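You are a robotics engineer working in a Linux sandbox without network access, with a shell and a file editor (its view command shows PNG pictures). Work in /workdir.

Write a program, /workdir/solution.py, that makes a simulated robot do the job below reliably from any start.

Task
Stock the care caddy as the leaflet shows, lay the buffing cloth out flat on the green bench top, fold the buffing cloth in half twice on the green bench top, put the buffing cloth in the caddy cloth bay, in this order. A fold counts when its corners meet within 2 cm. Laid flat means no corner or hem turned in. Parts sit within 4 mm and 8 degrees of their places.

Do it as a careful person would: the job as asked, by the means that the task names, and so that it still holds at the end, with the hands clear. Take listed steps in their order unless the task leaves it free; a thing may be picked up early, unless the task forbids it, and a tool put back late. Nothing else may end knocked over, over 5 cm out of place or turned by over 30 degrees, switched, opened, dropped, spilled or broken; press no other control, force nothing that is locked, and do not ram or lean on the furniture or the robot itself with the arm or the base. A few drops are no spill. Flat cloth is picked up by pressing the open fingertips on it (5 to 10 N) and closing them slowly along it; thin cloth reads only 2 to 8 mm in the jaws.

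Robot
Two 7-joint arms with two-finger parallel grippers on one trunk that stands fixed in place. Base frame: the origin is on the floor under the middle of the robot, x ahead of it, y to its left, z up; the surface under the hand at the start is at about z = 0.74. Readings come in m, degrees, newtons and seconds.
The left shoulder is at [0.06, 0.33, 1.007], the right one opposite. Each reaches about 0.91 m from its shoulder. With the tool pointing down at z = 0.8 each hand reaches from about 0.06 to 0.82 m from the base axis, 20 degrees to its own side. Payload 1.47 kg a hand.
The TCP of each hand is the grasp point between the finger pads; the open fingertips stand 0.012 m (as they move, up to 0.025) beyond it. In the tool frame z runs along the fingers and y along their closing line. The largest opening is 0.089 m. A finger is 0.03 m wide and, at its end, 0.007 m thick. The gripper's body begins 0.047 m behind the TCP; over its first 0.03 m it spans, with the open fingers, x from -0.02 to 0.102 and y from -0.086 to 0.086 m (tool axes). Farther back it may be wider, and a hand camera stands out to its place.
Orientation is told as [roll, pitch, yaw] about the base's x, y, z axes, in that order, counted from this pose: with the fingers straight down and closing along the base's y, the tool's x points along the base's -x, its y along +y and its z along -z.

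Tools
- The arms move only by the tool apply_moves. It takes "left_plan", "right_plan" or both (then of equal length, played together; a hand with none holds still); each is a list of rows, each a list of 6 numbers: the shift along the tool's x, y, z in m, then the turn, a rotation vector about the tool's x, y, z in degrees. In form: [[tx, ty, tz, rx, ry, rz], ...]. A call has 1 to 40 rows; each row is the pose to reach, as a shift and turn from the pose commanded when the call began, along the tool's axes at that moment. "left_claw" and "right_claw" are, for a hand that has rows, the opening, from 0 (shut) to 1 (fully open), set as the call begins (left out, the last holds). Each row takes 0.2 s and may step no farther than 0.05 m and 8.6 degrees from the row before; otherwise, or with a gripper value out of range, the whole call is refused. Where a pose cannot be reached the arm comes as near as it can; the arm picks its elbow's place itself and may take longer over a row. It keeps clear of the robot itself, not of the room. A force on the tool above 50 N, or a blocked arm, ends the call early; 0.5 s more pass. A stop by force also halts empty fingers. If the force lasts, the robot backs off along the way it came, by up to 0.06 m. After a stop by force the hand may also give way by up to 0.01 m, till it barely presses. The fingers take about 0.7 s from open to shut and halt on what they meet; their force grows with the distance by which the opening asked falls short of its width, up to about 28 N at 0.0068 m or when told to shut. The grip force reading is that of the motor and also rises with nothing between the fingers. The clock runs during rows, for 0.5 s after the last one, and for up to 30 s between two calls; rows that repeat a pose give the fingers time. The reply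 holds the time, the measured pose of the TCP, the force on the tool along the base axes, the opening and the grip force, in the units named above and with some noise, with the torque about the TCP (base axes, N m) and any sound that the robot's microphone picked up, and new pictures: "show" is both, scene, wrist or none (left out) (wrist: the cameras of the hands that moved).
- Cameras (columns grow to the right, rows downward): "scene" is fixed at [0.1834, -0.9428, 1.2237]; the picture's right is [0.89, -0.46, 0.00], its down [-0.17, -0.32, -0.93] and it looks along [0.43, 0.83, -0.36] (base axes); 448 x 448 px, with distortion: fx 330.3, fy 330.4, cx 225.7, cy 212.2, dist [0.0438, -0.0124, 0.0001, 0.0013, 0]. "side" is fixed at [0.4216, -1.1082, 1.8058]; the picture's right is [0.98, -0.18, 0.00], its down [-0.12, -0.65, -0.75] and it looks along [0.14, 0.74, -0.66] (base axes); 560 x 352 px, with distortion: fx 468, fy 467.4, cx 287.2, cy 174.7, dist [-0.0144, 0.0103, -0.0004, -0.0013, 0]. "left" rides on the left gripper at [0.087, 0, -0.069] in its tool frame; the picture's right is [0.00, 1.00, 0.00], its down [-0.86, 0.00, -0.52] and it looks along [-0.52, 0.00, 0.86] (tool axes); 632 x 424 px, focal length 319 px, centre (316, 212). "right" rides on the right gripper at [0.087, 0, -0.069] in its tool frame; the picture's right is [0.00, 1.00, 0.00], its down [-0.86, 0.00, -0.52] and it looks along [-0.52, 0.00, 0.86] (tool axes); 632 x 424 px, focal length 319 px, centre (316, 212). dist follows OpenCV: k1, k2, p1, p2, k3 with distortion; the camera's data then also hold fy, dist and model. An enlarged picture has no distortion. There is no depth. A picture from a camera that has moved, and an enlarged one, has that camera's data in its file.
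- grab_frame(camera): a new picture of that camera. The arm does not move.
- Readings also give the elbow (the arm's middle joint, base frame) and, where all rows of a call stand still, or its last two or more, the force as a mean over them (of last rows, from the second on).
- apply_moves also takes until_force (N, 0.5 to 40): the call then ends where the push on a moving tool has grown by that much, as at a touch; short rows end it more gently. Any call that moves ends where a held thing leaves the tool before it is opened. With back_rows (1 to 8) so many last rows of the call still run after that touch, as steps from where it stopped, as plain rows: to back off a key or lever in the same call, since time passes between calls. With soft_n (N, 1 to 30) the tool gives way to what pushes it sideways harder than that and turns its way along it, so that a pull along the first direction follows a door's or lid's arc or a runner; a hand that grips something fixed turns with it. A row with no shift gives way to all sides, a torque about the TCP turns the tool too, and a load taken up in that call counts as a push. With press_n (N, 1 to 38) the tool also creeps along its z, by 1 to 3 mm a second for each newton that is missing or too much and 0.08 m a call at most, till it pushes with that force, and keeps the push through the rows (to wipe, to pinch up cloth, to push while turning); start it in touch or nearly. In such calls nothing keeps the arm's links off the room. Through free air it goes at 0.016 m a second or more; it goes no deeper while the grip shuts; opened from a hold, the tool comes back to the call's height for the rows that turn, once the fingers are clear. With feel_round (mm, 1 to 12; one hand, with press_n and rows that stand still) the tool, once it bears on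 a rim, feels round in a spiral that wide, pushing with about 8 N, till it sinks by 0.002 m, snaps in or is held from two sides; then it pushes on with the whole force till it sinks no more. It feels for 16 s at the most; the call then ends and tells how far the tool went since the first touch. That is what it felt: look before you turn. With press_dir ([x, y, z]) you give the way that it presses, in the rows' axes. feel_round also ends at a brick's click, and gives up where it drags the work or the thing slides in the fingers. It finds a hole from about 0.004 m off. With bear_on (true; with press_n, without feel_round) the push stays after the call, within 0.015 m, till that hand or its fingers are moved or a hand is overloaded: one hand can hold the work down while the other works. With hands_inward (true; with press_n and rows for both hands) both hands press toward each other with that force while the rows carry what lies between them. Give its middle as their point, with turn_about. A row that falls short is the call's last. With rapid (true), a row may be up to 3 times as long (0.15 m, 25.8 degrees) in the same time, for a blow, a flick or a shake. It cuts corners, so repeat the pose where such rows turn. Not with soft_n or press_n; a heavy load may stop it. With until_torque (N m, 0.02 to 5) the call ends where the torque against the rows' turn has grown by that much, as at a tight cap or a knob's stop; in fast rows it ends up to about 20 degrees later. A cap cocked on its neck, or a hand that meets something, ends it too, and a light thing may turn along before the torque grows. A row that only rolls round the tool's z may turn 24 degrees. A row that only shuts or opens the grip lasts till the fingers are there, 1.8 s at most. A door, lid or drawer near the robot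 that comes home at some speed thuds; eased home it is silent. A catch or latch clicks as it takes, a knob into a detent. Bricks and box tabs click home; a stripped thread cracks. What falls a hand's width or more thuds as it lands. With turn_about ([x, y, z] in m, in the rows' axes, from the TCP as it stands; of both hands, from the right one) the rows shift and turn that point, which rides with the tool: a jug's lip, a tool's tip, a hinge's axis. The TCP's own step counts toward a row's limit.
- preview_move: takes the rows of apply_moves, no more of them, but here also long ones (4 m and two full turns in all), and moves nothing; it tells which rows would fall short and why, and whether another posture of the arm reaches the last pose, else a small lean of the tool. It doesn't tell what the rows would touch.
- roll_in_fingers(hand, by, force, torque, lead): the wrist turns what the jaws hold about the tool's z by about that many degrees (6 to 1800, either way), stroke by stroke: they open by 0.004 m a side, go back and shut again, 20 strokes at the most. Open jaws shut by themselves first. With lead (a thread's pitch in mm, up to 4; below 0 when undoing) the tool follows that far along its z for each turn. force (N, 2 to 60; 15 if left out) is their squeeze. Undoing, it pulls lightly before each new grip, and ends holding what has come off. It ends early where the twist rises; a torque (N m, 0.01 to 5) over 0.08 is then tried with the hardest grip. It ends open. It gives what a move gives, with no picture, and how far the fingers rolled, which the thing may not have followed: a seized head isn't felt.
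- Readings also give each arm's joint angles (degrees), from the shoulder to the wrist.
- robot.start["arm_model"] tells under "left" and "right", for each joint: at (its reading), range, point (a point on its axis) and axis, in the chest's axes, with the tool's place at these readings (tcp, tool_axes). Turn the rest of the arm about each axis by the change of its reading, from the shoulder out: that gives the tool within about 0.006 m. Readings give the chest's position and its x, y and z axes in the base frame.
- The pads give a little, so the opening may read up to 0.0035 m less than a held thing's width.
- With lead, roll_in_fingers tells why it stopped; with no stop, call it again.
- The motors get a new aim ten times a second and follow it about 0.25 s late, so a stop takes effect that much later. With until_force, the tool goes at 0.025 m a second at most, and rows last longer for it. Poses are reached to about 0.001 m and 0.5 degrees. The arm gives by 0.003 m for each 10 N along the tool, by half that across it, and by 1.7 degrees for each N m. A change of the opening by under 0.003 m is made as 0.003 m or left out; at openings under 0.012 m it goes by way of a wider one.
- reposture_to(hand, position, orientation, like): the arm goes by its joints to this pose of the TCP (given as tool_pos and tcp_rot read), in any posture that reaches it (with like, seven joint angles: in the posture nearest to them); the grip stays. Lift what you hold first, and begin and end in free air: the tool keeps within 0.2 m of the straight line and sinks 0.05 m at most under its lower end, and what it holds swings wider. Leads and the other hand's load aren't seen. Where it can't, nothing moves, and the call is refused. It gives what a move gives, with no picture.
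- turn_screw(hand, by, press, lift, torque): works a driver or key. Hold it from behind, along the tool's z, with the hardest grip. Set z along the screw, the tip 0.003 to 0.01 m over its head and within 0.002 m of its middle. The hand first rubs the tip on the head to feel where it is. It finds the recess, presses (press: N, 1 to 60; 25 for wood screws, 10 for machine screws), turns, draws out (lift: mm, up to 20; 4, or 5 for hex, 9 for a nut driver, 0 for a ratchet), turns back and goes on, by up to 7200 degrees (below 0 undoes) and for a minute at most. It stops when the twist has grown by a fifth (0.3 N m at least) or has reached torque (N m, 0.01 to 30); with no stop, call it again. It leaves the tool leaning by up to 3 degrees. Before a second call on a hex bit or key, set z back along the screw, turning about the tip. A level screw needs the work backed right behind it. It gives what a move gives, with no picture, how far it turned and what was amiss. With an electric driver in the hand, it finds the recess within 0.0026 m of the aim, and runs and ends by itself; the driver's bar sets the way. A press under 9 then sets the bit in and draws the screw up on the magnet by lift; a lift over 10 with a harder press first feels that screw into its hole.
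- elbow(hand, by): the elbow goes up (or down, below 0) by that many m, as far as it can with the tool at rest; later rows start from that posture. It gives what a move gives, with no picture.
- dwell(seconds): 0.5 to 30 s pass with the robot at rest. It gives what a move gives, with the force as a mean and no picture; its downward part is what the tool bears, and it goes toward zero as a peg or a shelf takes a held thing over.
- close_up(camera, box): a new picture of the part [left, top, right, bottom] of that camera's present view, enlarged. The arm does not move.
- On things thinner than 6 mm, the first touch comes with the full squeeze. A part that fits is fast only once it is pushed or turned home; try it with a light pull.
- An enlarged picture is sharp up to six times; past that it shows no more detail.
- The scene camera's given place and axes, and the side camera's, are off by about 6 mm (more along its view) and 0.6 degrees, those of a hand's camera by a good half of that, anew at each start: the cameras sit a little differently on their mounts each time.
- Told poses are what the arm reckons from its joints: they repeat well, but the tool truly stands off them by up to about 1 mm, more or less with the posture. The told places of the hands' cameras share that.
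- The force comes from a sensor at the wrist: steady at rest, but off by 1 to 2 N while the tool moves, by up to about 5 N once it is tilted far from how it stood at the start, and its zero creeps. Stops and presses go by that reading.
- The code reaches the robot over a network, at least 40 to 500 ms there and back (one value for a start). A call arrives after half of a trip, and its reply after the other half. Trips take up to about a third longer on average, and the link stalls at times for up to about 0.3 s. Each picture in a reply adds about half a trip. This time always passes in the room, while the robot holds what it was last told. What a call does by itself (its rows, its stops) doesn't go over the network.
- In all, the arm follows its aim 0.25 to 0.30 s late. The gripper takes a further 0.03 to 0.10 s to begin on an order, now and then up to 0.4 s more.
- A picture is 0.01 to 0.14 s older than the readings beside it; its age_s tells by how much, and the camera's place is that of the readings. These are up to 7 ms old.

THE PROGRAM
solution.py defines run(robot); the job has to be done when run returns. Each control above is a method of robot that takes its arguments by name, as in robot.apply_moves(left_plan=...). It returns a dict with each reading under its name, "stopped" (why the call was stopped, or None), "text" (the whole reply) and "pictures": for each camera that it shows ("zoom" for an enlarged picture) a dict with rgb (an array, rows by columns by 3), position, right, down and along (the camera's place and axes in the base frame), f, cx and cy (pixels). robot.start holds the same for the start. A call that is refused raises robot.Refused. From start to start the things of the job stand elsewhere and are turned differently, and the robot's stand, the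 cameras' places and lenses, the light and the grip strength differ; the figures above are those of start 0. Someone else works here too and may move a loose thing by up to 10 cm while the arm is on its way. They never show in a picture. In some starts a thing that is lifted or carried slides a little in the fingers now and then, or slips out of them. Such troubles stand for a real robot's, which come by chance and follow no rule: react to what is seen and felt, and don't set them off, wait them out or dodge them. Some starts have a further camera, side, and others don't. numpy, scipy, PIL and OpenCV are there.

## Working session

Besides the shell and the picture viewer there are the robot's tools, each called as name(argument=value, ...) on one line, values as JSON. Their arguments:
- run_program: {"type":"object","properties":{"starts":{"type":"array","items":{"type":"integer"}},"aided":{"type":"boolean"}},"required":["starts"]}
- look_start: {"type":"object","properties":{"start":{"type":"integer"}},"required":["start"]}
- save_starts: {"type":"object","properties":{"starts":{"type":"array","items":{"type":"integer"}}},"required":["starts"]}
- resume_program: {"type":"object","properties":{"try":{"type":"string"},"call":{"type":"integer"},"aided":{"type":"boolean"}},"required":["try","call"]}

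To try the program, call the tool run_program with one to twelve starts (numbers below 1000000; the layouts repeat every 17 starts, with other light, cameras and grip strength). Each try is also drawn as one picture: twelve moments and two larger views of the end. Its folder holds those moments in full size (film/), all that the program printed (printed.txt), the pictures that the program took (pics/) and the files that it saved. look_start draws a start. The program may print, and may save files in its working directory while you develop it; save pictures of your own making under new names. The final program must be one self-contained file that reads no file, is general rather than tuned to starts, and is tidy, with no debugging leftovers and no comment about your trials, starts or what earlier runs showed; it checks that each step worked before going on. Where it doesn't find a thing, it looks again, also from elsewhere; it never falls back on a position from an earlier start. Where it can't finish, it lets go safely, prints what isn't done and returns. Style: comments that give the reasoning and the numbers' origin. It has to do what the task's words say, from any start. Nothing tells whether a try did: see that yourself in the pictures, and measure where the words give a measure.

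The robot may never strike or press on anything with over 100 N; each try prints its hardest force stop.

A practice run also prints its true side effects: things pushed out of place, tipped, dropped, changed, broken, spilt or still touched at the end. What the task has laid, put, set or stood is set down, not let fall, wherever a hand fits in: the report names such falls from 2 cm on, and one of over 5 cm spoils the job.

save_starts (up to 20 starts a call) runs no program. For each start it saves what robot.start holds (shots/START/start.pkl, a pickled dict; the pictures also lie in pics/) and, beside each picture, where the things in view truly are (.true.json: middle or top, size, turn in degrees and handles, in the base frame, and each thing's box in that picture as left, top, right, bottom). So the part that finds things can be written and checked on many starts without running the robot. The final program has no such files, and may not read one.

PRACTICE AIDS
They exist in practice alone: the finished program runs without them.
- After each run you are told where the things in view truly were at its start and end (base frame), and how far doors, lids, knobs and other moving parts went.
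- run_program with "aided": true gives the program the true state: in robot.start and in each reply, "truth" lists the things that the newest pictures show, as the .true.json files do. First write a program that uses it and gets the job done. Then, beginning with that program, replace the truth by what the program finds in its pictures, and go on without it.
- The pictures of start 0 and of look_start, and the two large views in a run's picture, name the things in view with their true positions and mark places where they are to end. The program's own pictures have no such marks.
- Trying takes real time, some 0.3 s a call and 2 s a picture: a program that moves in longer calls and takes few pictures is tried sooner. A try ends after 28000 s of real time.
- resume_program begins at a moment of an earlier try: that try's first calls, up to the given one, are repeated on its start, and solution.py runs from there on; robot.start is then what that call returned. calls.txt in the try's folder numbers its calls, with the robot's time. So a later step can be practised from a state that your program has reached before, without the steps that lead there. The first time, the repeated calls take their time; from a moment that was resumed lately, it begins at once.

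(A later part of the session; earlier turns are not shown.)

```bash
cd /workdir; ls -d runs/* | sed 's/_start.*//' | uniq -c | awk '{printf "%s:%s ",$2,$1}' | sed 's/runs\///g'; echo; for d in $(ls -d runs/0[3-9]*); do f=$d/log.txt; [ -f $f ] || f=$d/printed.txt; n=$(wc -l < $f); if [ $n -lt 30 ]; then echo "== $d"; grep -E "shut|scoop|apart|cloth \[" $f | cut -c1-60,100-260 | head -7; fi; done | head -220
```

```text
002:1 003:1 004:1 005:1 006:1 007:1 008:1 009:1 010:1 011:2 012:4 013:2 014:8 015:1 016:8 017:1 018:1 019:8 020:1 021:8 022:1 023:1 024:1 025:1 026:1 027:1 028:8 029:1 030:1 031:1 032:1 033:1 034:1 035:1 036:12 037:1 038:1 039:1 040:1 041:1 042:1 043:1 044:1 045:1 046:1 047:1 048:12 049:1 050:1 051:1 052:1 053:1 054:1 055:1 056:1 057:1 058:1 059:1 060:1 061:1 062:1 063:1 064:1 065:1 066:1 067:1 068:1 069:1 070:1 071:1 072:1 073:1 074:1 075:1 076:1 077:1 078:1 079:1 080:1 081:1 082:1 083:12 084:1 085:1 086:1 087:1 088:1 089:1 090:1 091:1 092:1 093:1 094:1 095:1 096:1 097:1 098:12 099:12 100:12 
== runs/030_start4
#11 t=298 shut r[349, 4, 742] yaw269 ln0 sw-4 F[-0.7, 0.7, 5-60 F[-0.1, -0.1, 7.4] w3.2
#37 t=352 shut r[545, 35, 742] yaw274 ln0 sw-1 F[0.9, 0.4, 6-43 F[-1.0, -1.3, 7.4] w2.9
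#63 t=403 shut r[460, 33, 741] yaw267 ln0 sw-0 F[-1.6, -0.4,sw-38 F[-0.7, -0.7, 5.8] w3.2
== runs/031_start4
#12 t=299 shut r[364, 2, 742] yaw271 ln1 sw-4 F[-0.9, 0.1, 6-37 F[-0.7, -0.1, 8.7] w3.6
== runs/032_start4
#10 t=297 shut r[349, 2, 741] yaw271 ln0 sw-4 F[-1.5, 0.4, 7-60 F[-0.2, -0.4, 7.3] w11.2
== runs/034_start4
== runs/035_start4
#11 t=346 shut l[455, 259, 742] yaw271 ln0 sw-28 F[0.0, 0.0,
#20 t=366 shut l[456, 232, 746] yaw270 ln0 sw-29 F[0.7, 0.2,
#29 t=382 shut l[457, 203, 743] yaw271 ln0 sw-30 F[0.8, 0.0,
#38 t=397 shut l[458, 176, 743] yaw271 ln0 sw-30 F[-0.3, -0.
#47 t=412 shut l[458, 147, 743] yaw271 ln1 sw-29 F[0.6, 0.3,
#56 t=431 shut l[457, 118, 742] yaw271 ln0 sw-30 F[0.3, 0.5,
#65 t=450 shut l[457, 90, 743] yaw271 ln0 sw-30 F[-0.8, -0.5
== runs/037_start2
#13 t=303 shut r[521, 30, 742] yaw272 ln1 sw-1 F[-1.6, -0.3,sw-31 F[-0.7, 0.0, 6.2] w2.9
#36 t=344 shut r[459, 129, 747] yaw29 ln20 sw-2 F[-0.3, -0.90 sw-30 F[-0.1, -0.7, 6.5] w5.3
#61 t=380 shut r[465, 130, 743] yaw120 ln0 sw0 F[-0.4, -0.3,
== runs/038_start7
#12 t=342 shut r[388, 122, 743] yaw267 ln0 sw-3 F[1.1, -0.5,sw-43 F[-0.3, -1.3, 7.6] w3.0
== runs/039_start7
== runs/040_start2
#13 t=350 shut r[459, 131, 748] yaw30 ln20 sw-3 F[-0.1, 0.0, sw-30 F[-0.1, -0.6, 8.0] w4.3
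== runs/041_start2
#13 t=349 shut r[457, 129, 748] yaw30 ln21 sw-2 F[-0.5, 0.0, sw-29 F[-0.3, -0.6, 8.2] w4.3
#41 t=392 shut r[520, 110, 744] yaw212 ln0 sw-1 F[0.7, -1.5,
== runs/042_start2
#13 t=346 shut r[461, 132, 748] yaw30 ln20 sw-2 F[0.3, 0.5,  sw-30 F[-1.6, 0.7, 14.0] w4.8
== runs/043_start2
shut [[633, 56, 742], [632, 59, 748], [488, 295, 765], [482,.0]]
== runs/044_start2
== runs/045_start2
shut [[654, 44, 741], [639, 53, 767], [638, 58, 766], [630, ]]
== runs/046_start2
shut [[654, 47, 741], [652, 46, 749], [647, 56, 756], [644, ]] [[0.4, 0.0, 5.4]]
== runs/047_start2
== runs/049_start2
shut [[657, 37, 741], [657, 37, 748], [656, 46, 745], [649, ]]
== runs/050_start2
shut [[660, 38, 742], [660, 39, 749], [658, 59, 744], [652, 0]]
== runs/051_start2
shut [[658, 45, 741], [659, 45, 747], [658, 54, 745], [652, ]]
== runs/052_start2
shut [[655, 32, 741], [655, 33, 748], [655, 41, 745], [648, ]]
== runs/053_start2
shut [[663, 42, 741], [663, 42, 748], [659, 50, 746], [652, 
== runs/054_start2
#10 t=330 shut r[544, 33, 742] yaw270 ln1 sw-2 F[-0.4, -0.2,sw-35 F[-0.4, 0.2, 5.8] w2.9
#39 t=370 shut l[598, 50, 742] yaw181 ln0 sw-27 F[-0.6, 0.3,
== runs/055_start2
#15 t=373 shut l[596, 165, 742] yaw182 ln1 sw-30 F[-0.2, 1.6
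== runs/056_start2
#4 t=352 LOOK folds=1 open=0.51 whole=True sides [149, 292, [[665, 19, 745], [664, 15, 742], [660, 310, 742], [662, 310, 749]] 0.51 0.752 apart 7
#15 t=372 shut l[596, 173, 743] yaw181 ln1 sw-32 F[-1.9, 1.2
#30 t=394 LOOK folds=2 open=0.27 whole=True sides [156, 147,h [[658, 169, 741], [633, 199, 741], [651, 180, 747], [649, 181, 753]] 0.28 0.761 apart 39
#38 t=413 shut r[583, 80, 745] yaw182 ln0 sw1 F[-0.4, 0.0, 9
#51 t=431 LOOK folds=2 open=0.15 whole=True sides [147, 98,  [[667, -84, 784], [643, -73, 786], [655, -93, 777], [652, -94, 779]] 0.18 0.792 apart 26
== runs/057_start2
#4 t=352 LOOK folds=1 open=0.51 whole=True sides [149, 292, [[665, 19, 745], [664, 15, 742], [660, 310, 742], [662, 310, 749]] 0.51 0.752 apart 7
#15 t=373 shut l[614, 173, 742] yaw182 ln0 sw-29 F[-0.8, 1.9
#30 t=395 LOOK folds=2 open=0.24 whole=True sides [269, 122,h [[634, 151, 741], [591, 34, 744], [587, 257, 743], [630, 166, 761]] 0.26 0.793 apart 223
#38 t=410 shut r[585, 83, 747] yaw172 ln1 sw2 F[-0.1, 1.8, 9
== runs/058_start2
== runs/059_start2
#4 t=352 LOOK folds=1 open=0.51 whole=True sides [149, 292, [[665, 19, 745], [664, 15, 742], [660, 310, 742], [662, 310, 749]] 0.51 0.752 apart 7
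shut [[655, 25, 762], [649, 24, 763], [660, 308, 742], [663,.0]]
#48 t=417 LOOK folds=2 open=0.31 whole=True sides [147, 144,h [[645, 328, 745], [643, 135, 748], [661, 318, 741], [663, 319, 747]] 0.32 0.774 apart 193
== runs/060_start2
#4 t=352 LOOK folds=1 open=0.51 whole=True sides [149, 292, [[665, 19, 745], [664, 15, 742], [660, 310, 742], [662, 310, 749]] 0.51 0.752 apart 7
shut [[659, 23, 759], [654, 20, 760], [660, 310, 742], [662,]]
#44 t=412 LOOK folds=2 open=0.26 whole=True sides [148, 147, [[659, 327, 746], [654, 319, 747], [658, 319, 741], [661, 321, 745]] 0.27 0.76 apart 9
== runs/061_start2
#5 t=416 LOOK folds=2 open=0.26 whole=True sides [148, 147, [[659, 327, 746], [654, 319, 747], [658, 319, 741], [661, 321, 745]] 0.27 0.76 apart 9
shut [[661, 345, 746], [662, 325, 747], [660, 337, 741], [66752.0]]
#40 t=466 LOOK folds=2 open=0.25 whole=True sides [149, 142,h [[655, -70, 749], [658, -90, 751], [657, -91, 747], [657, -88, 749]] 0.27 0.775 apart 21
== runs/062_start2
#4 t=469 LOOK folds=2 open=0.25 whole=True sides [147, 142,  [[655, -70, 749], [658, -90, 751], [657, -91, 747], [657, -88, 749]] 0.27 0.775 apart 21
#20 t=490 LOOK folds=2 open=0.25 whole=True sides [146, 147,h [[656, -78, 750], [658, -93, 751], [657, -91, 747], [656, -87, 749]] 0.26 0.77 apart 15
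#35 t=508 LOOK folds=2 open=0.24 whole=True sides [146, 147,h [[654, -79, 749], [657, -95, 751], [657, -91, 747], [657, -87, 749]] 0.24 0.769 apart 16
== runs/063_start2
#5 t=416 LOOK folds=2 open=0.26 whole=True sides [148, 147, [[659, 327, 746], [654, 319, 747], [658, 319, 741], [661, 321, 745]] 0.27 0.76 apart 9
shut [[663, 358, 745], [665, 340, 746], [662, 350, 741], [66757.0]]
#40 t=468 LOOK folds=2 open=0.24 whole=True sides [133, 142,th [[659, -57, 747], [659, -77, 757], [670, -87, 748], [663, -69, 751]] 0.26 0.783 apart 32
== runs/064_start2
#5 t=416 LOOK folds=2 open=0.26 whole=True sides [148, 147, [[659, 327, 746], [654, 319, 747], [658, 319, 741], [661, 321, 745]] 0.27 0.76 apart 9
shut [[671, 328, 745], [671, 318, 747], [670, 320, 741], [67751.0]]
#41 t=467 LOOK folds=2 open=0.24 whole=True sides [148, 134,th [[658, -87, 748], [655, -93, 751], [653, -98, 747], [659, -96, 748]] 0.25 0.772 apart 12
== runs/065_start2
#5 t=416 LOOK folds=2 open=0.26 whole=True sides [148, 147, [[659, 327, 746], [654, 319, 747], [658, 319, 741], [661, 321, 745]] 0.27 0.76 apart 9
shut [[658, 330, 745], [655, 322, 746], [657, 322, 741], [66744.0]]
#31 t=453 LOOK folds=2 open=0.23 whole=True sides [147, 146,th [[641, -71, 749], [645, -83, 751], [641, -95, 747], [644, -79, 748]] 0.24 0.776 apart 24
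== runs/066_start2
#5 t=416 LOOK folds=2 open=0.26 whole=True sides [148, 147, [[659, 327, 746], [654, 319, 747], [658, 319, 741], [661, 321, 745]] 0.27 0.76 apart 9
== runs/067_start2
#4 t=352 LOOK folds=1 open=0.51 whole=True sides [149, 292, [[665, 19, 745], [664, 15, 742], [660, 310, 742], [662, 310, 749]] 0.51 0.752 apart 7
#116 t=493 LOOK folds=1 open=0.49 whole=True sides [147, 296th [[690, 47, 748], [684, 28, 749], [616, 303, 742], [605, 318, 753]] 0.49 0.761 apart 22
== runs/068_start5
#4 t=436 LOOK folds=None open=0.99 whole=True sides [297, 29th [[580, 65, 741], [294, 63, 741], [291, 351, 745], [585, 353, 742]] 0.98 0.752 apart 
#11 t=454 shut r[441, 76, 742] yaw270 ln1 sw-1 F[-1.2, -0.4,sw-41 F[-0.1, -0.4, 6.8] w2.8
#23 t=472 LOOK folds=1 open=0.50 whole=True sides [296, 146, [[562, 68, 750], [558, 73, 750], [564, 360, 741], [563, 360, 744]] 0.49 0.757 apart 6
#34 t=490 scoop l[498, 330, 742] yaw179 ln2 sw-35 F[0.0, -0.
#38 t=500 scoop l[497, 330, 742] yaw199 ln2 sw-38 F[-0.4, -1
#50 t=517 LOOK folds=2 open=0.25 whole=True sides [146, 147, [[564, 57, 743], [567, 57, 741], [560, 54, 753], [564, 51, 750]] 0.25 0.756 apart 14
#62 t=537 scoop r[450, 124, 744] yaw270 ln2 sw-0 F[-2.0, -0.
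== runs/069_start5
#5 t=521 LOOK folds=2 open=0.25 whole=True sides [148, 147, [[564, 57, 743], [567, 57, 741], [560, 54, 753], [564, 51, 750]] 0.25 0.756 apart 14
#13 t=535 scoop r[451, 125, 744] yaw270 ln2 sw-1 F[-1.2, 0.1
#16 t=538 scoop r[457, 125, 753] yaw270 ln35 sw18 F[-4.8, 0.
#18 t=540 scoop r[458, 124, 751] yaw270 ln35 sw18 F[-1.7, 0.
#36 t=561 LOOK folds=2 open=0.33 whole=True sides [253, 138,h [[594, 18, 741], [607, 17, 741], [586, -149, 753], [594, -138, 753]] 0.34 0.793 apart 168
== runs/070_start5
#5 t=521 LOOK folds=2 open=0.25 whole=True sides [148, 146, [[564, 57, 743], [567, 57, 741], [560, 54, 753], [564, 51, 750]] 0.25 0.756 apart 14
#15 t=538 scoop r[464, 125, 744] yaw270 ln3 sw-1 F[-2.2, -0.
#19 t=543 scoop r[465, 124, 744] yaw290 ln2 sw-4 F[-0.4, -0.
#37 t=563 LOOK folds=2 open=0.24 whole=True sides [139, 149,h [[589, -162, 747], [556, -121, 747], [578, -160, 765], [595, -163, 756]] 0.25 0.777 apart 58
== runs/071_start5
#5 t=521 LOOK folds=2 open=0.25 whole=True sides [149, 146, [[564, 57, 743], [567, 57, 741], [560, 54, 753], [564, 51, 750]] 0.25 0.756 apart 14
#15 t=537 scoop r[534, 84, 745] yaw225 ln2 sw-2 F[0.5, -0.9,
#26 t=549 scoop r[573, -128, 758] yaw225 ln0 sw2 F[-0.6, 0.0
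#30 t=553 scoop r[583, -139, 753] yaw225 ln0 sw3 F[-0.5, -0.
#36 t=558 LOOK folds=2 open=0.25 whole=True sides [150, 140, [[590, -146, 753], [592, -142, 751], [586, -155, 771], [589, -154, 754]] 0.26 0.771 apart 25
== runs/072_start2
#5 t=416 LOOK folds=2 open=0.26 whole=True sides [148, 146, [[659, 327, 746], [654, 319, 747], [658, 319, 741], [661, 321, 745]] 0.27 0.76 apart 9
#15 t=438 scoop l[629, 298, 745] yaw136 ln2 sw-34 F[1.0, 1.0
#26 t=454 scoop l[540, -94, 759] yaw225 ln0 sw-54 F[-0.1, -0
#30 t=458 scoop l[530, -83, 753] yaw225 ln0 sw-54 F[-0.1, 0.
#37 t=466 LOOK folds=2 open=0.24 whole=True sides [141, 148,th [[521, -62, 765], [529, -61, 765], [619, -97, 747], [534, -77, 747]] 0.25 0.817 apart 106
== runs/073_start2
#5 t=416 LOOK folds=2 open=0.26 whole=True sides [148, 147, [[659, 327, 746], [654, 319, 747], [658, 319, 741], [661, 321, 745]] 0.27 0.76 apart 9
#10 t=433 scoop l[634, 302, 743] yaw137 ln1 sw-35 F[-0.3, 0.
#17 t=440 scoop l[621, 289, 744] yaw136 ln0 sw-34 F[1.1, 1.7
#27 t=456 scoop l[541, -94, 758] yaw225 ln0 sw-55 F[-0.1, 0.
#31 t=459 scoop l[531, -85, 751] yaw225 ln0 sw-55 F[-0.1, 0.
#38 t=468 LOOK folds=2 open=0.39 whole=True sides [154, 239,h [[564, -125, 749], [528, -64, 753], [725, -55, 743], [537, -15, 741]] 0.41 0.803 apart 197
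== runs/074_start2
#5 t=416 LOOK folds=2 open=0.26 whole=True sides [148, 147, [[659, 327, 746], [654, 319, 747], [658, 319, 741], [661, 321, 745]] 0.27 0.76 apart 9
#10 t=432 scoop l[646, 317, 740] yaw136 ln5 sw-34 F[-1.3, 1.
#17 t=439 scoop l[629, 299, 743] yaw136 ln10 sw-33 F[0.2, 1.
#27 t=455 scoop l[535, -88, 758] yaw225 ln0 sw-54 F[-0.2, 0.
#31 t=459 scoop l[525, -79, 751] yaw225 ln0 sw-53 F[0.0, 0.2
#38 t=468 LOOK folds=2 open=0.23 whole=True sides [125, 137,th [[514, -60, 759], [533, -63, 759], [615, -99, 747], [528, -71, 747]] 0.25 0.815 apart 109
== runs/075_start2
#5 t=416 LOOK folds=2 open=0.26 whole=True sides [148, 147, [[659, 327, 746], [654, 319, 747], [658, 319, 741], [661, 321, 745]] 0.27 0.76 apart 9
#16 t=438 scoop l[592, 196, 745] yaw178 ln2 sw-30 F[-0.2, -1
#37 t=466 LOOK folds=2 open=0.21 whole=True sides [138, 123,th [[594, -49, 749], [599, -65, 751], [609, -71, 747], [604, -64, 748]] 0.23 0.786 apart 27
== runs/076_start5
#5 t=521 LOOK folds=2 open=0.25 whole=True sides [149, 146, [[564, 57, 743], [567, 57, 741], [560, 54, 753], [564, 51, 750]] 0.25 0.756 apart 14
#14 t=535 scoop r[494, 181, 746] yaw181 ln2 sw-4 F[-0.6, 1.2
#37 t=559 LOOK folds=2 open=0.17 whole=False sides [75, 208,th [[520, -23, 747], [526, -163, 747], [521, -179, 749], [447, -27, 748]] 0.22 0.831 apart 169
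== runs/077_start2
#5 t=416 LOOK folds=2 open=0.26 whole=True sides [148, 147, [[659, 327, 746], [654, 319, 747], [658, 319, 741], [661, 321, 745]] 0.27 0.76 apart 9
#16 t=435 scoop l[592, 232, 743] yaw178 ln2 sw-30 F[-0.5, -0
#20 t=441 scoop l[592, 233, 743] yaw199 ln2 sw-33 F[-1.1, 0.
#24 t=446 scoop l[592, 232, 743] yaw159 ln2 sw-26 F[-0.7, 1.
#28 t=452 scoop l[591, 233, 743] yaw214 ln2 sw-34 F[-0.4, 1.
#39 t=466 LOOK folds=2 open=0.26 whole=True sides [149, 146, [[584, 353, 744], [590, 343, 746], [587, 347, 741], [589, 349, 743]] 0.26 0.763 apart 12
== runs/078_start5
#5 t=521 LOOK folds=2 open=0.25 whole=True sides [149, 146, [[564, 57, 743], [567, 57, 741], [560, 54, 753], [564, 51, 750]] 0.25 0.756 apart 14
== runs/079_start2
#5 t=416 LOOK folds=2 open=0.26 whole=True sides [148, 147, [[659, 327, 746], [654, 319, 747], [658, 319, 741], [661, 321, 745]] 0.27 0.76 apart 9
#16 t=436 scoop l[594, 232, 743] yaw178 ln2 sw-30 F[-0.1, -1
#32 t=455 scoop l[582, -171, 755] yaw180 ln0 sw-34 F[-0.3, 0
#40 t=466 LOOK folds=2 open=0.22 whole=True sides [140, 1196135] truth [[657, -75, 752], [655, -86, 753], [654, -72, 747], [656, -74, 750]] 0.25 0.769 apart 15
== runs/080_start5
#5 t=521 LOOK folds=2 open=0.25 whole=True sides [149, 146, [[564, 57, 743], [567, 57, 741], [560, 54, 753], [564, 51, 750]] 0.25 0.756 apart 14
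#16 t=542 scoop l[476, 123, 744] yaw90 ln2 sw-33 F[-1.6, 0.6
#32 t=558 scoop l[531, -130, 751] yaw180 ln0 sw-56 F[-0.2, -
#40 t=569 LOOK folds=2 open=0.21 whole=True sides [124, 126,h [[605, -30, 747], [598, -26, 748], [602, -30, 759], [605, -26, 756]] 0.23 0.776 apart 12
== runs/081_start2
#5 t=416 LOOK folds=2 open=0.26 whole=True sides [148, 147, [[659, 327, 746], [654, 319, 747], [658, 319, 741], [661, 321, 745]] 0.27 0.76 apart 9
#16 t=437 scoop l[593, 231, 743] yaw178 ln2 sw-30 F[-0.6, -0
#39 t=467 LOOK folds=2 open=0.23 whole=True sides [10769, 14137] truth [[523, -63, 752], [534, -67, 753], [523, -61, 747], [525, -60, 750]] 0.26 0.768 apart 14
== runs/082_start5
#5 t=521 LOOK folds=2 open=0.25 whole=True sides [148, 147, [[564, 57, 743], [567, 57, 741], [560, 54, 753], [564, 51, 750]] 0.25 0.756 apart 14
#15 t=539 scoop l[497, 143, 743] yaw182 ln2 sw-29 F[0.3, 0.9
#39 t=568 LOOK folds=2 open=0.22 whole=True sides [153, 143, [[464, -150, 747], [471, -133, 747], [471, -156, 767], [456, -147, 757]] 0.23 0.774 apart 30
== runs/084_start2
#4 t=352 LOOK folds=1 open=0.51 whole=True sides [149, 293, [[665, 19, 745], [664, 15, 742], [660, 310, 742], [662, 310, 749]] 0.51 0.752 apart 7
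#83 t=452 LOOK folds=1 open=0.40 whole=True sides [141, 236,h [[661, 88, 743], [655, 79, 743], [639, 308, 769], [652, 290, 753]] 0.41 0.769 apart 27
== runs/085_start2
#4 t=352 LOOK folds=1 open=0.51 whole=True sides [149, 293, [[665, 19, 745], [664, 15, 742], [660, 310, 742], [662, 310, 749]] 0.51 0.752 apart 7
#40 t=400 LOOK folds=2 open=0.28 whole=True sides [153, 161,h [[677, 120, 741], [664, 102, 742], [649, 118, 741], [627, 164, 741]] 0.28 0.775 apart 72
== runs/086_start24
#5 t=903 LOOK folds=2 open=0.26 whole=True sides [150, 148, [[573, 415, 742], [575, 415, 749], [566, 411, 749], [570, 412, 741]] 0.27 0.758 apart 11
#42 t=955 LOOK folds=2 open=0.17 whole=True sides [127, 84,  [[547, -1, 748], [604, 21, 747], [595, 20, 749], [528, -10, 747]] 0.21 0.803 apart 82
== runs/087_start2
#4 t=313 LOOK folds=0 open=0.99 whole=True sides [298, 290, [[683, 17, 743], [401, 8, 741], [395, 301, 741], [691, 308, 747]] 0.98 0.752 apart 
#11 t=332 shut r[432, 31, 742] yaw272 ln0 sw1 F[-1.2, -1.4, w-23 F[0.2, 0.3, 5.2] w2.9
#24 t=351 LOOK folds=1 open=0.51 whole=True sides [147, 302, [[682, 23, 742], [617, 13, 747], [625, 309, 749], [684, 312, 747]] 0.52 0.757 apart 66
#45 t=385 LOOK folds=1 open=0.51 whole=True sides [147, 297,h [[715, 19, 743], [697, 14, 762], [709, 299, 755], [708, 306, 744]] 0.5 0.762 apart 27
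== runs/088_start2
#4 t=313 LOOK folds=0 open=0.99 whole=True sides [298, 290, [[683, 17, 743], [401, 8, 741], [395, 301, 741], [691, 308, 747]] 0.98 0.752 apart 
{'pics': 1, 'scoop': 1}
#26 t=348 LOOK folds=1 open=0.50 whole=True sides [147, 295, [[703, 23, 741], [702, 24, 751], [684, 309, 758], [695, 312, 745]] 0.5 0.758 apart 17
#46 t=382 LOOK folds=1 open=0.50 whole=True sides [146, 296, [[720, 25, 741], [718, 28, 751], [691, 312, 753], [693, 315, 743]] 0.51 0.754 apart 11
== runs/089_start2
#4 t=386 LOOK folds=1 open=0.50 whole=True sides [146, 296, [[720, 25, 741], [718, 28, 751], [691, 312, 753], [693, 315, 743]] 0.51 0.754 apart 11
#36 t=430 LOOK folds=2 open=0.26 whole=True sides [146, 145,h [[676, 318, 760], [684, 325, 741], [696, 310, 747], [696, 313, 741]] 0.26 0.776 apart 28
== runs/090_start2
#4 t=386 LOOK folds=1 open=0.50 whole=True sides [146, 296, [[720, 25, 741], [718, 28, 751], [691, 312, 753], [693, 315, 743]] 0.51 0.754 apart 11
#38 t=431 LOOK folds=2 open=0.25 whole=True sides [145, 148, [[684, 264, 753], [687, 281, 763], [694, 323, 752], [696, 326, 744]] 0.26 0.774 apart 64
== runs/091_start2
#4 t=386 LOOK folds=1 open=0.50 whole=True sides [146, 296, [[720, 25, 741], [718, 28, 751], [691, 312, 753], [693, 315, 743]] 0.51 0.754 apart 11
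#37 t=430 LOOK folds=2 open=0.26 whole=True sides [145, 149, [[680, 307, 759], [670, 327, 746], [683, 334, 750], [683, 337, 742]] 0.27 0.776 apart 35
== runs/092_start2
#4 t=386 LOOK folds=1 open=0.50 whole=True sides [146, 296,  [[720, 25, 741], [718, 28, 751], [691, 312, 753], [693, 315, 743]] 0.51 0.754 apart 11
#37 t=431 LOOK folds=2 open=0.26 whole=True sides [145, 146, [[678, 310, 750], [685, 332, 741], [693, 317, 746], [693, 319, 741]] 0.26 0.775 apart 25
== runs/093_start2
#4 t=386 LOOK folds=1 open=0.50 whole=True sides [146, 296,  [[720, 25, 741], [718, 28, 751], [691, 312, 753], [693, 315, 743]] 0.51 0.754 apart 11
#37 t=431 LOOK folds=2 open=0.26 whole=True sides [149, 147, [[720, 15, 742], [718, 19, 752], [724, 26, 743], [726, 35, 755]] 0.27 0.763 apart 25
== runs/094_start2
#4 t=386 LOOK folds=1 open=0.50 whole=True sides [146, 296,  [[720, 25, 741], [718, 28, 751], [691, 312, 753], [693, 315, 743]] 0.51 0.754 apart 11
#37 t=430 LOOK folds=2 open=0.25 whole=True sides [146, 146, [[673, 310, 761], [689, 319, 743], [696, 318, 746], [697, 319, 741]] 0.25 0.773 apart 33
== runs/095_start2
#4 t=386 LOOK folds=1 open=0.50 whole=True sides [146, 296, [[720, 25, 741], [718, 28, 751], [691, 312, 753], [693, 315, 743]] 0.51 0.754 apart 11
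#37 t=430 LOOK folds=2 open=0.26 whole=True sides [147, 148,h [[677, 327, 748], [688, 325, 741], [692, 319, 747], [694, 320, 741]] 0.26 0.76 apart 20
== runs/096_start2
```

```bash
cd /workdir; cut -c1-200 runs/035_start4/log.txt 2>/dev/null || cut -c1-200 runs/035_start4/printed.txt; for r in 044 045 046 047 049 050 051 052 053 058 059 060 067; do echo == $r; cut -c1-250 runs/${r}_*/log.txt | head -24; done | cut -c1-220 | head -190
```

```text
#4 t=325 LOOK folds=1 open=0.50 whole=True sides [148, 296, 148, 295] stray 8 mid [456, 159] truth [[390, 306, 743], [391, 11, 741], [385, 15, 742], [389, 306, 745]] 0.51 0.754
2 0.045
#11 t=346 shut l[455, 259, 742] yaw271 ln0 sw-28 F[0.0, 0.0, 2.1] w2.3
3 0.045
#20 t=366 shut l[456, 232, 746] yaw270 ln0 sw-29 F[0.7, 0.2, 3.0] w6.5
4 0.045
#29 t=382 shut l[457, 203, 743] yaw271 ln0 sw-30 F[0.8, 0.0, 4.0] w10.1
5 0.045
#38 t=397 shut l[458, 176, 743] yaw271 ln0 sw-30 F[-0.3, -0.1, 6.2] w10.4
7 0.045
#47 t=412 shut l[458, 147, 743] yaw271 ln1 sw-29 F[0.6, 0.3, 6.2] w10.4
4 0.035
#56 t=431 shut l[457, 118, 742] yaw271 ln0 sw-30 F[0.3, 0.5, 3.9] w2.0
7 0.035
#65 t=450 shut l[457, 90, 743] yaw271 ln0 sw-30 F[-0.8, -0.5, 6.4] w4.3
3 0.06
#74 t=469 shut l[457, 62, 743] yaw270 ln0 sw-30 F[-0.7, 0.5, 2.8] w3.6
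#84 t=486 LOOK folds=1 open=0.47 whole=True sides [146, 290, 130, 296] stray 8 mid [465, 158] truth [[388, 297, 746], [402, 10, 741], [400, 13, 742], [391, 286, 745]] 0.47 0.76
rt 292.0525004863739 00:09:52
== 044
away 01:27:02
Traceback (most recent call last):
  File "solution.py", line 2352, in run
    try: globals()[fn](c,b,g)
         ~~~~~~~~~~~~~^^^^^^^
  File "solution.py", line 2369, in away
    c.folds=2; c.spot=np.array([0.554,0.062,BENCH]); o=show(c); q=o.quadrangle()[0]; m=(q+np.roll(q,1,0))/2; b.park('right')
                                                       ~~~~^^^
  File "solution.py", line 2356, in show
    o=c.look(); c.debug('sides',[],o); return o
                ^^^^^^^
AttributeError: 'Cloth' object has no attribute 'debug'

rt 3 2.6000000000000227 01:27:05
== 045
away 01:27:41
#5 t=368 LOOK folds=2 open=0.25 whole=True sides [149, 147, 149, 148] stray 9 mid [554, 62] truth [[655, 43, 741], [655, 44, 748], [654, 52, 745], [647, 50, 753]] 0.27 0.76
0 right
shut [[654, 44, 741], [639, 53, 767], [638, 58, 766], [630, 48, 774]] [0.0065] [[587.0, 86.0, 744.0]]
c2 [[627, 131, 756], [575, -9, 911], [572, -2, 916], [528, -13, 924]] [0.0065] [[536.0, 47.0, 895.0]]
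c3 [[610, -33, 771], [509, -201, 895], [516, -195, 920], [470, -189, 927]] [0.006] [[499.0, -135.0, 900.0]]
c4 [[601, -3, 751], [514, -203, 866], [522, -194, 889], [471, -188, 894]] [0.006] [[503.0, -136.0, 867.0]]
c5 [[597, 5, 747], [578, -207, 805], [585, -198, 822], [571, -199, 834]] [0.006] [[571.0, -136.0, 806.0]]
c6 [[583, 16, 743], [628, -206, 747], [639, -196, 777], [630, -198, 787]] [0.006] [[620.0, -137.0, 760.0]]
op [[582, 16, 743], [622, -208, 749], [640, -198, 764], [638, -199, 765]] [0.0199] [[626.0, -137.0, 760.0]]
op [[582, 16, 743], [622, -209, 748], [642, -198, 750], [640, -200, 757]] [0.0352] [[633.0, -137.0, 756.0]]
op [[584, 16, 743], [623, -209, 748], [644, -198, 751], [641, -200, 757]] [0.0496] [[641.0, -137.0, 752.0]]
#46 t=408 LOOK folds=2 open=0.25 whole=True sides [55, 181, 160, 233] stray 43 mid [574, -111] truth [[584, 16, 743], [623, -209, 748], [644, -198, 750], [641, -200, 756]] 0.26 0.804
False False
rt 70 42.80000000000001 01:28:51
== 046
away 01:30:32
#5 t=368 LOOK folds=2 open=0.25 whole=True sides [149, 147, 149, 148] stray 9 mid [554, 62] truth [[655, 43, 741], [655, 44, 748], [654, 52, 745], [647, 50, 753]] 0.27 0.76
0 right
dz -0.00028999697161957716 [-0.1 -0.1 -1. ]
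p [[655, 43, 741], [656, 44, 748], [654, 52, 745], [648, 50, 753]] [0.0432] [[603.4, 99.2, 741.7]] [[0.1, -0.4, 4.6]]
s [[655, 43, 741], [655, 44, 748], [654, 52, 746], [647, 51, 756]] [0.0316] [[599.0, 95.4, 743.3]] [[1.9, 2.6, 4.8]]
   ! 17 right hand out of reach, approached as far as the arm can: row 1 (row 1: the arm is stretched; short by 0.003 m and 2.0 degrees)
s [[654, 44, 741], [651, 46, 755], [650, 55, 753], [643, 51, 764]] [0.0184] [[594.1, 91.4, 743.7]] [[2.2, 1.3, 4.9]]
   ! 19 right hand out of reach, approached as far as the arm can: row 1 (row 1: the arm is stretched; short by 0.002 m and 5.0 degrees)
s [[654, 47, 741], [652, 47, 751], [647, 58, 759], [644, 54, 763]] [0.0112] [[593.1, 91.1, 743.5]] [[0.5, 0.6, 5.7]]
shut [[654, 47, 741], [652, 46, 749], [647, 56, 756], [644, 55, 762]] [0.0096] [[593.0, 90.7, 743.7]] [[0.4, 0.0, 5.4]]
c2 [[610, 144, 754], [575, -14, 906], [576, -5, 911], [573, -4, 914]] [0.0084] [[538.5, 47.3, 898.6]] [[-0.3, -0.4, -0.9]]
c3 [[607, -34, 773], [516, -200, 887], [519, -196, 912], [518, -193, 917]] [] [] []
c4 [[602, -53, 750], [518, -201, 854], [521, -197, 878], [522, -193, 880]] [] [] []
c5 [[605, -58, 758], [585, -195, 778], [591, -196, 813], [592, -190, 817]] [] [] []
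c6 [[612, -62, 757], [621, -204, 749], [644, -196, 766], [644, -190, 769]] [0.0079] [[620.8, -136.5, 757.9]] [[-0.2, -0.7, 0.1]]
op [[611, -63, 758], [620, -206, 750], [647, -200, 756], [647, -197, 761]] [0.0199] [[626.9, -136.5, 758.5]] [[-0.2, -0.6, -0.5]]
op [[611, -63, 757], [619, -207, 750], [647, -199, 750], [648, -197, 754]] [0.0352] [[634.6, -137.1, 754.3]] [[-0.3, -0.5, -0.1]]
#49 t=414 LOOK folds=2 open=0.22 whole=True sides [178, 201, 79, 132] stray 49 mid [571, -130] truth [[610, -63, 758], [619, -207, 749], [647, -198, 747], [648, -197, 750]] 0.24 0.818
False True
rt 92 49.10000000000002 01:32:04
== 047
away 01:33:30
#5 t=368 LOOK folds=2 open=0.25 whole=True sides [149, 147, 149, 148] stray 9 mid [554, 62] truth [[655, 43, 741], [655, 44, 748], [654, 52, 745], [647, 50, 753]] 0.27 0.76
180 right
p [[656, 44, 741], [656, 44, 747], [655, 53, 745], [648, 51, 754]] [0.076] [[554.6, 62.5, 736.2]] [[-1.5, -1.7, 9.6]]
s [[653, 48, 741], [653, 49, 748], [653, 58, 746], [647, 53, 750]] [0.0536] [[556.8, 64.6, 741.5]] [[0.7, 0.0, 11.2]]
s [[647, 58, 741], [647, 59, 748], [646, 67, 746], [641, 61, 749]] [0.0355] [[556.6, 64.0, 743.8]] [[1.5, 0.8, 10.2]]
s [[639, 74, 742], [639, 74, 749], [638, 80, 748], [634, 72, 750]] [0.0175] [[556.6, 63.8, 744.8]] [[1.3, -0.1, 9.6]]
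s [[636, 77, 742], [636, 77, 748], [634, 81, 748], [630, 71, 750]] [0.0072] [[556.0, 63.6, 744.7]] [[-0.7, -0.8, 9.9]]
c2 [[589, 124, 802], [603, 115, 809], [607, 112, 817], [609, 107, 821]] [0.0065] [[552.7, 60.4, 842.1]] [[0.1, -0.8, -0.6]]
c3 [[583, -63, 809], [600, -63, 817], [604, -63, 825], [609, -67, 830]] [] [] []
c4 [[588, -66, 749], [603, -64, 755], [605, -63, 763], [610, -68, 767]] [] [] []
c5 [[588, -70, 747], [604, -67, 748], [606, -61, 754], [617, -69, 760]] [0.0065] [[581.4, -134.7, 755.6]] [[0.2, 0.3, 2.9]]
op [[590, -70, 747], [603, -64, 747], [595, -57, 747], [615, -61, 755]] [0.0295] [[583.1, -135.2, 751.7]] [[-0.2, -0.2, 4.5]]
op [[590, -70, 747], [604, -64, 747], [597, -57, 747], [624, -60, 752]] [0.0496] [[582.6, -135.8, 748.9]] [[-0.1, -0.9, 5.1]]
op [[590, -70, 747], [604, -64, 747], [598, -57, 748], [620, -59, 753]] [0.0701] [[581.8, -135.9, 744.5]] [[-0.8, -1.0, 5.2]]
op [[590, -70, 747], [605, -64, 747], [599, -57, 747], [609, -59, 748]] [0.0856] [[582.4, -135.5, 739.1]] [[-0.3, -1.1, 3.8]]
#46 t=412 LOOK folds=2 open=0.20 whole=True sides [104, 152, 132, 138] stray 17 mid [574, -138] truth [[590, -70, 747], [605, -64, 747], [599, -57, 748], [609, -58, 747]] 0.2 0.785
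False True
rt 101 46.30000000000001 01:35:11
== 049
away 02:40:03
#5 t=368 LOOK folds=2 open=0.25 whole=True sides [151, 148, 148, 148] stray 9 mid [554, 62] truth [[655, 43, 741], [655, 44, 748], [654, 52, 745], [647, 50, 753]] 0.27 0.76
270.0 left
p [[655, 43, 741], [655, 44, 748], [654, 52, 745], [647, 50, 753]] [0.048] [[519.0, 106.0, 742.0]]
shut [[657, 37, 741], [657, 37, 748], [656, 46, 745], [649, 45, 752]] [0.0084] [[534.0, 88.0, 744.0]]
c2 [[659, 27, 741], [659, 28, 748], [658, 37, 745], [650, 39, 748]] [] []
c3 [[611, 84, 765], [618, 64, 764], [636, 41, 778], [638, 22, 798]] [0.0036] [[574.0, 32.0, 899.0]]
c4 [[624, 24, 764], [628, 3, 764], [642, -9, 779], [646, -29, 798]] [] []
c5 [[633, -12, 771], [635, -26, 771], [641, -41, 775], [640, -72, 747]] [0.0036] [[582.0, -140.0, 782.0]]
c6 [[639, -40, 778], [640, -43, 751], [646, -58, 747], [643, -79, 747]] [0.0036] [[590.0, -169.0, 763.0]]
op [[639, -39, 778], [640, -43, 751], [646, -58, 747], [643, -79, 747]] [0.0248] [[590.0, -169.0, 764.0]]
on [[641, -47, 748], [643, -48, 747], [646, -60, 747], [643, -79, 747]] [0.0244] [[592.0, -212.0, 769.0]]
#44 t=412 LOOK folds=2 open=0.24 whole=True sides [127, 148, 149, 161] stray 13 mid [590, -134] truth [[641, -47, 748], [643, -47, 747], [646, -60, 747], [643, -79, 747]] 0.26 0.771
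False True
rt 82 46.80000000000001 02:41:24
== 050
away 02:43:18
{'taken': 0.022, 'press': 8}
#5 t=368 LOOK folds=2 open=0.25 whole=True sides [151, 148, 148, 148] stray 9 mid [554, 62] truth [[655, 43, 741], [655, 44, 748], [654, 52, 745], [647, 50, 753]] 0.27 0.76
270.0 left
s [[654, 44, 741], [655, 45, 748], [653, 54, 745], [646, 51, 754]] [0.0139] [[518.0, 107.0, 744.0]]
shut [[660, 38, 742], [660, 39, 749], [658, 59, 744], [652, 59, 750]] [0.0036] [[523.0, 102.0, 744.0]]
c3 [[639, 52, 770], [635, 43, 770], [645, 38, 799], [638, 35, 807]] [0.0032] [[564.0, 46.0, 921.0]]
c6 [[661, -43, 757], [660, -43, 754], [664, -78, 747], [651, -92, 747]] [0.0032] [[589.0, -187.0, 762.0]]
on [[660, -43, 749], [659, -43, 747], [664, -78, 747], [651, -92, 747]] [0.0248] [[593.0, -212.0, 769.0]]
#32 t=406 LOOK folds=2 open=0.27 whole=True sides [147, 157, 149, 164] stray 7 mid [590, -125] truth [[660, -44, 749], [659, -43, 747], [664, -78, 747], [651, -91, 747]] 0.28 0.779
False True
rt 73 41.10000000000002 02:44:30
== 051
away 02:44:53
{'taken': 0.065, 'press': 10}
#5 t=368 LOOK folds=2 open=0.25 whole=True sides [151, 148, 148, 148] stray 9 mid [554, 62] truth [[655, 43, 741], [655, 44, 748], [654, 52, 745], [647, 50, 753]] 0.27 0.76
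270.0 left
s [[650, 50, 741], [651, 51, 748], [649, 59, 745], [643, 56, 751]] [0.0379] [[538.0, 81.0, 740.0]]
shut [[658, 45, 741], [659, 45, 747], [658, 54, 745], [652, 48, 750]] [0.0103] [[551.0, 67.0, 743.0]]
c3 [[656, 21, 782], [660, 5, 786], [667, 1, 801], [661, -11, 807]] [0.01] [[590.0, 12.0, 877.0]]
c6 [[649, -58, 747], [656, -67, 747], [658, -88, 747], [650, -118, 747]] [0.01] [[582.0, -145.0, 760.0]]
on [[643, -71, 758], [649, -79, 747], [651, -87, 750], [649, -119, 747]] [0.0248] [[592.0, -212.0, 770.0]]
#36 t=412 LOOK folds=2 open=0.24 whole=True sides [143, 138, 147, 149] stray 7 mid [584, -148] truth [[643, -70, 758], [649, -79, 747], [651, -87, 750], [649, -119, 747]] 0.25 0.774
True True
rt 99 46.900000000000034 02:46:31
== 052
away 02:47:16
{'taken': 0.06, 'press': 10, 'flip': 0}
#5 t=368 LOOK folds=2 open=0.25 whole=True sides [151, 148, 148, 148] stray 9 mid [554, 62] truth [[655, 43, 741], [655, 44, 748], [654, 52, 745], [647, 50, 753]] 0.27 0.76
180.0 right
shut [[655, 32, 741], [655, 33, 748], [655, 41, 745], [648, 38, 750]] [0.0065] [[546.0, 77.0, 744.0]]
c3 [[568, 83, 767], [582, 81, 771], [585, 90, 783], [589, 86, 789]] [0.0053] [[575.0, 32.0, 882.0]]
c6 [[669, -88, 747], [675, -87, 757], [666, -73, 749], [665, -77, 753]] [0.0053] [[568.0, -136.0, 758.0]]
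on [[669, -88, 747], [675, -87, 756], [668, -71, 750], [667, -75, 753]] [0.0688] [[541.0, -136.0, 744.0]]
#35 t=409 LOOK folds=2 open=0.21 whole=True sides [142, 105, 156, 140] stray 11 mid [601, -134] truth [[669, -88, 747], [675, -87, 756], [668, -71, 749], [666, -75, 753]] 0.23 0.777
False True
rt 92 43.69999999999999 02:48:47
== 053
away 02:49:13
{'taken': 0.072, 'press': 10, 'flip': 0, 'gap': -0.012}
#5 t=368 LOOK folds=2 open=0.25 whole=True sides [151, 148, 148, 148] stray 9 mid [554, 62] truth [[655, 43, 741], [655, 44, 748], [654, 52, 745], [647, 50, 753]] 0.27 0.76
180.0 right
shut [[663, 42, 741], [663, 42, 748], [659, 50, 746], [652, 47, 752]] [0.01] [[554.0, 66.0, 745.0]]
c3 [[577, 80, 766], [587, 80, 772], [599, 86, 789], [610, 84, 798]] [0.0092] [[581.0, 22.0, 870.0]]
c6 [[649, -70, 751], [646, -85, 752], [659, -74, 762], [657, -78, 769]] [0.0092] [[580.0, -136.0, 759.0]]
on [[653, -68, 751], [640, -76, 758], [652, -69, 774], [651, -74, 778]] [0.0607] [[558.0, -137.0, 747.0]]
#35 t=412 LOOK folds=2 open=0.23 whole=True sides [144, 156, 152, 123] stray 10 mid [589, -139] truth [[655, -68, 751], [639, -74, 759], [649, -69, 775], [646, -73, 778]] 0.25 0.778
False True
rt 99 46.5 02:50:51
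== 058
fold2 03:14:06
#4 t=352 LOOK folds=1 open=0.51 whole=True sides [149, 292, 149, 297] stray 8 mid [593, 165]
{}
Traceback (most recent call last):
  File "solution.py", line 2480, in run
    try: globals()[fn](c,b,g)
         ~~~~~~~~~~~~~^^^^^^^
  File "solution.py", line 2501, in fold2
    c.press_on(*plan,bite=bite,press=press); wr(c,'p',[h])
                                             ~~^^^^^^^^^^^
  File "solution.py", line 2491, in wr
    t=g.truth['buffing cloth']; print(tag,np.round(np.array(t['own_corners'])*1e3).astype(int).tolist(),[g.opening(h) for h in hands],[np.round(c.fingertip(h)*1e3).tolist() for h in hands])
      ~~~~~~~^^^^^^^^^^^^^^^^^
KeyError: 'buffing cloth'

rt 13 15.5 03:14:18
== 059
fold2 03:14:53
#4 t=352 LOOK folds=1 open=0.51 whole=True sides [149, 292, 149, 297] stray 8 mid [593, 165] truth [[665, 19, 745], [664, 15, 742], [660, 310, 742], [662, 310, 749]] 0.51 0.752 apart 7
{}
p [[666, 19, 745], [665, 15, 743], [660, 310, 742], [662, 310, 749]] [0.0428] [[597.0, 29.0, 741.0]]
shut [[655, 25, 762], [649, 24, 763], [660, 308, 742], [663, 309, 749]] [0.0108] [[597.0, 50.0, 742.0]]
re [[655, 25, 761], [650, 24, 762], [660, 308, 742], [663, 309, 749]] [0.01] [[597.0, 51.0, 742.0]]
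re [[654, 26, 760], [649, 25, 762], [660, 308, 742], [663, 309, 749]] [0.0096] [[598.0, 53.0, 742.0]]
twist [[655, 41, 763], [651, 40, 762], [661, 308, 742], [663, 309, 750]] [0.0096] [[598.0, 53.0, 742.0]]
lean [[649, 43, 771], [653, 33, 753], [661, 308, 742], [663, 309, 749]] [0.0092] [[599.0, 54.0, 747.0]]
c [[645, 103, 823], [658, 25, 748], [661, 308, 742], [663, 309, 749]] [0.0092] [[594.0, 130.0, 817.0]]
#37 t=402 laid l[590, 276, 751] yaw182 ln0 sw-23 F[-0.1, -0.1, 0.2] w9.2
#48 t=417 LOOK folds=2 open=0.31 whole=True sides [147, 144, 163, 210] stray 11 mid [592, 236] truth [[645, 328, 745], [643, 135, 748], [661, 318, 741], [663, 319, 747]] 0.32 0.774 apart 193
rt 90 66.10000000000002 03:16:23
== 060
fold2 03:16:48
#4 t=352 LOOK folds=1 open=0.51 whole=True sides [149, 292, 149, 297] stray 8 mid [593, 165] truth [[665, 19, 745], [664, 15, 742], [660, 310, 742], [662, 310, 749]] 0.51 0.752 apart 7
{'take2': (0.028, 0.036), 'tilt': 2}
p [[666, 20, 745], [665, 15, 743], [660, 310, 742], [662, 310, 749]] [0.0355] [[598.0, 27.0, 741.0]]
shut [[659, 23, 759], [654, 20, 760], [660, 310, 742], [662, 310, 749]] [0.01] [[598.0, 45.0, 742.0]]
re [[659, 23, 759], [655, 20, 760], [660, 310, 742], [662, 310, 749]] [0.01] [[598.0, 46.0, 742.0]]
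re [[658, 23, 759], [654, 21, 760], [660, 310, 742], [662, 311, 749]] [0.01] [[598.0, 46.0, 742.0]]
twist [[652, 36, 773], [648, 27, 762], [658, 308, 742], [660, 308, 750]] [0.0043] [[598.0, 46.0, 742.0]]
c [[639, 100, 847], [629, 90, 839], [658, 308, 742], [660, 308, 750]] [0.004] [[592.0, 130.0, 823.0]]
#33 t=397 laid l[592, 283, 754] yaw182 ln0 sw-24 F[-0.1, 0.6, 3.2] w4.0
#44 t=412 LOOK folds=2 open=0.26 whole=True sides [148, 147, 151, 156] stray 6 mid [588, 251] truth [[659, 327, 746], [654, 319, 747], [658, 319, 741], [661, 321, 745]] 0.27 0.76 apart 9
rt 89 61.0 03:18:15
== 067
tries 03:41:14
#4 t=352 LOOK folds=1 open=0.51 whole=True sides [149, 292, 149, 297] stray 8 mid [593, 165] truth [[665, 19, 745], [664, 15, 742], [660, 310, 742], [662, 310, 749]] 0.51 0.752 apart 7
{'tries': [(0, 0.045, 0.028, 30, 2), (0, -0.045, 0.028, -30, 2), (0, 0, 0.022, 0, 2), (1, 0.045, 0.035, 30, 2), (1, -0.045, 0.045, 0, 2), (1, 0, 0.022, 30, 2)]}
(0, 0.045, 0.028, 30, 2) 0.0029 0.0029
(0, -0.045, 0.028, -30, 2) 0.0032 0.0032
(0, 0, 0.022, 0, 2) 0.006 0.0019
```

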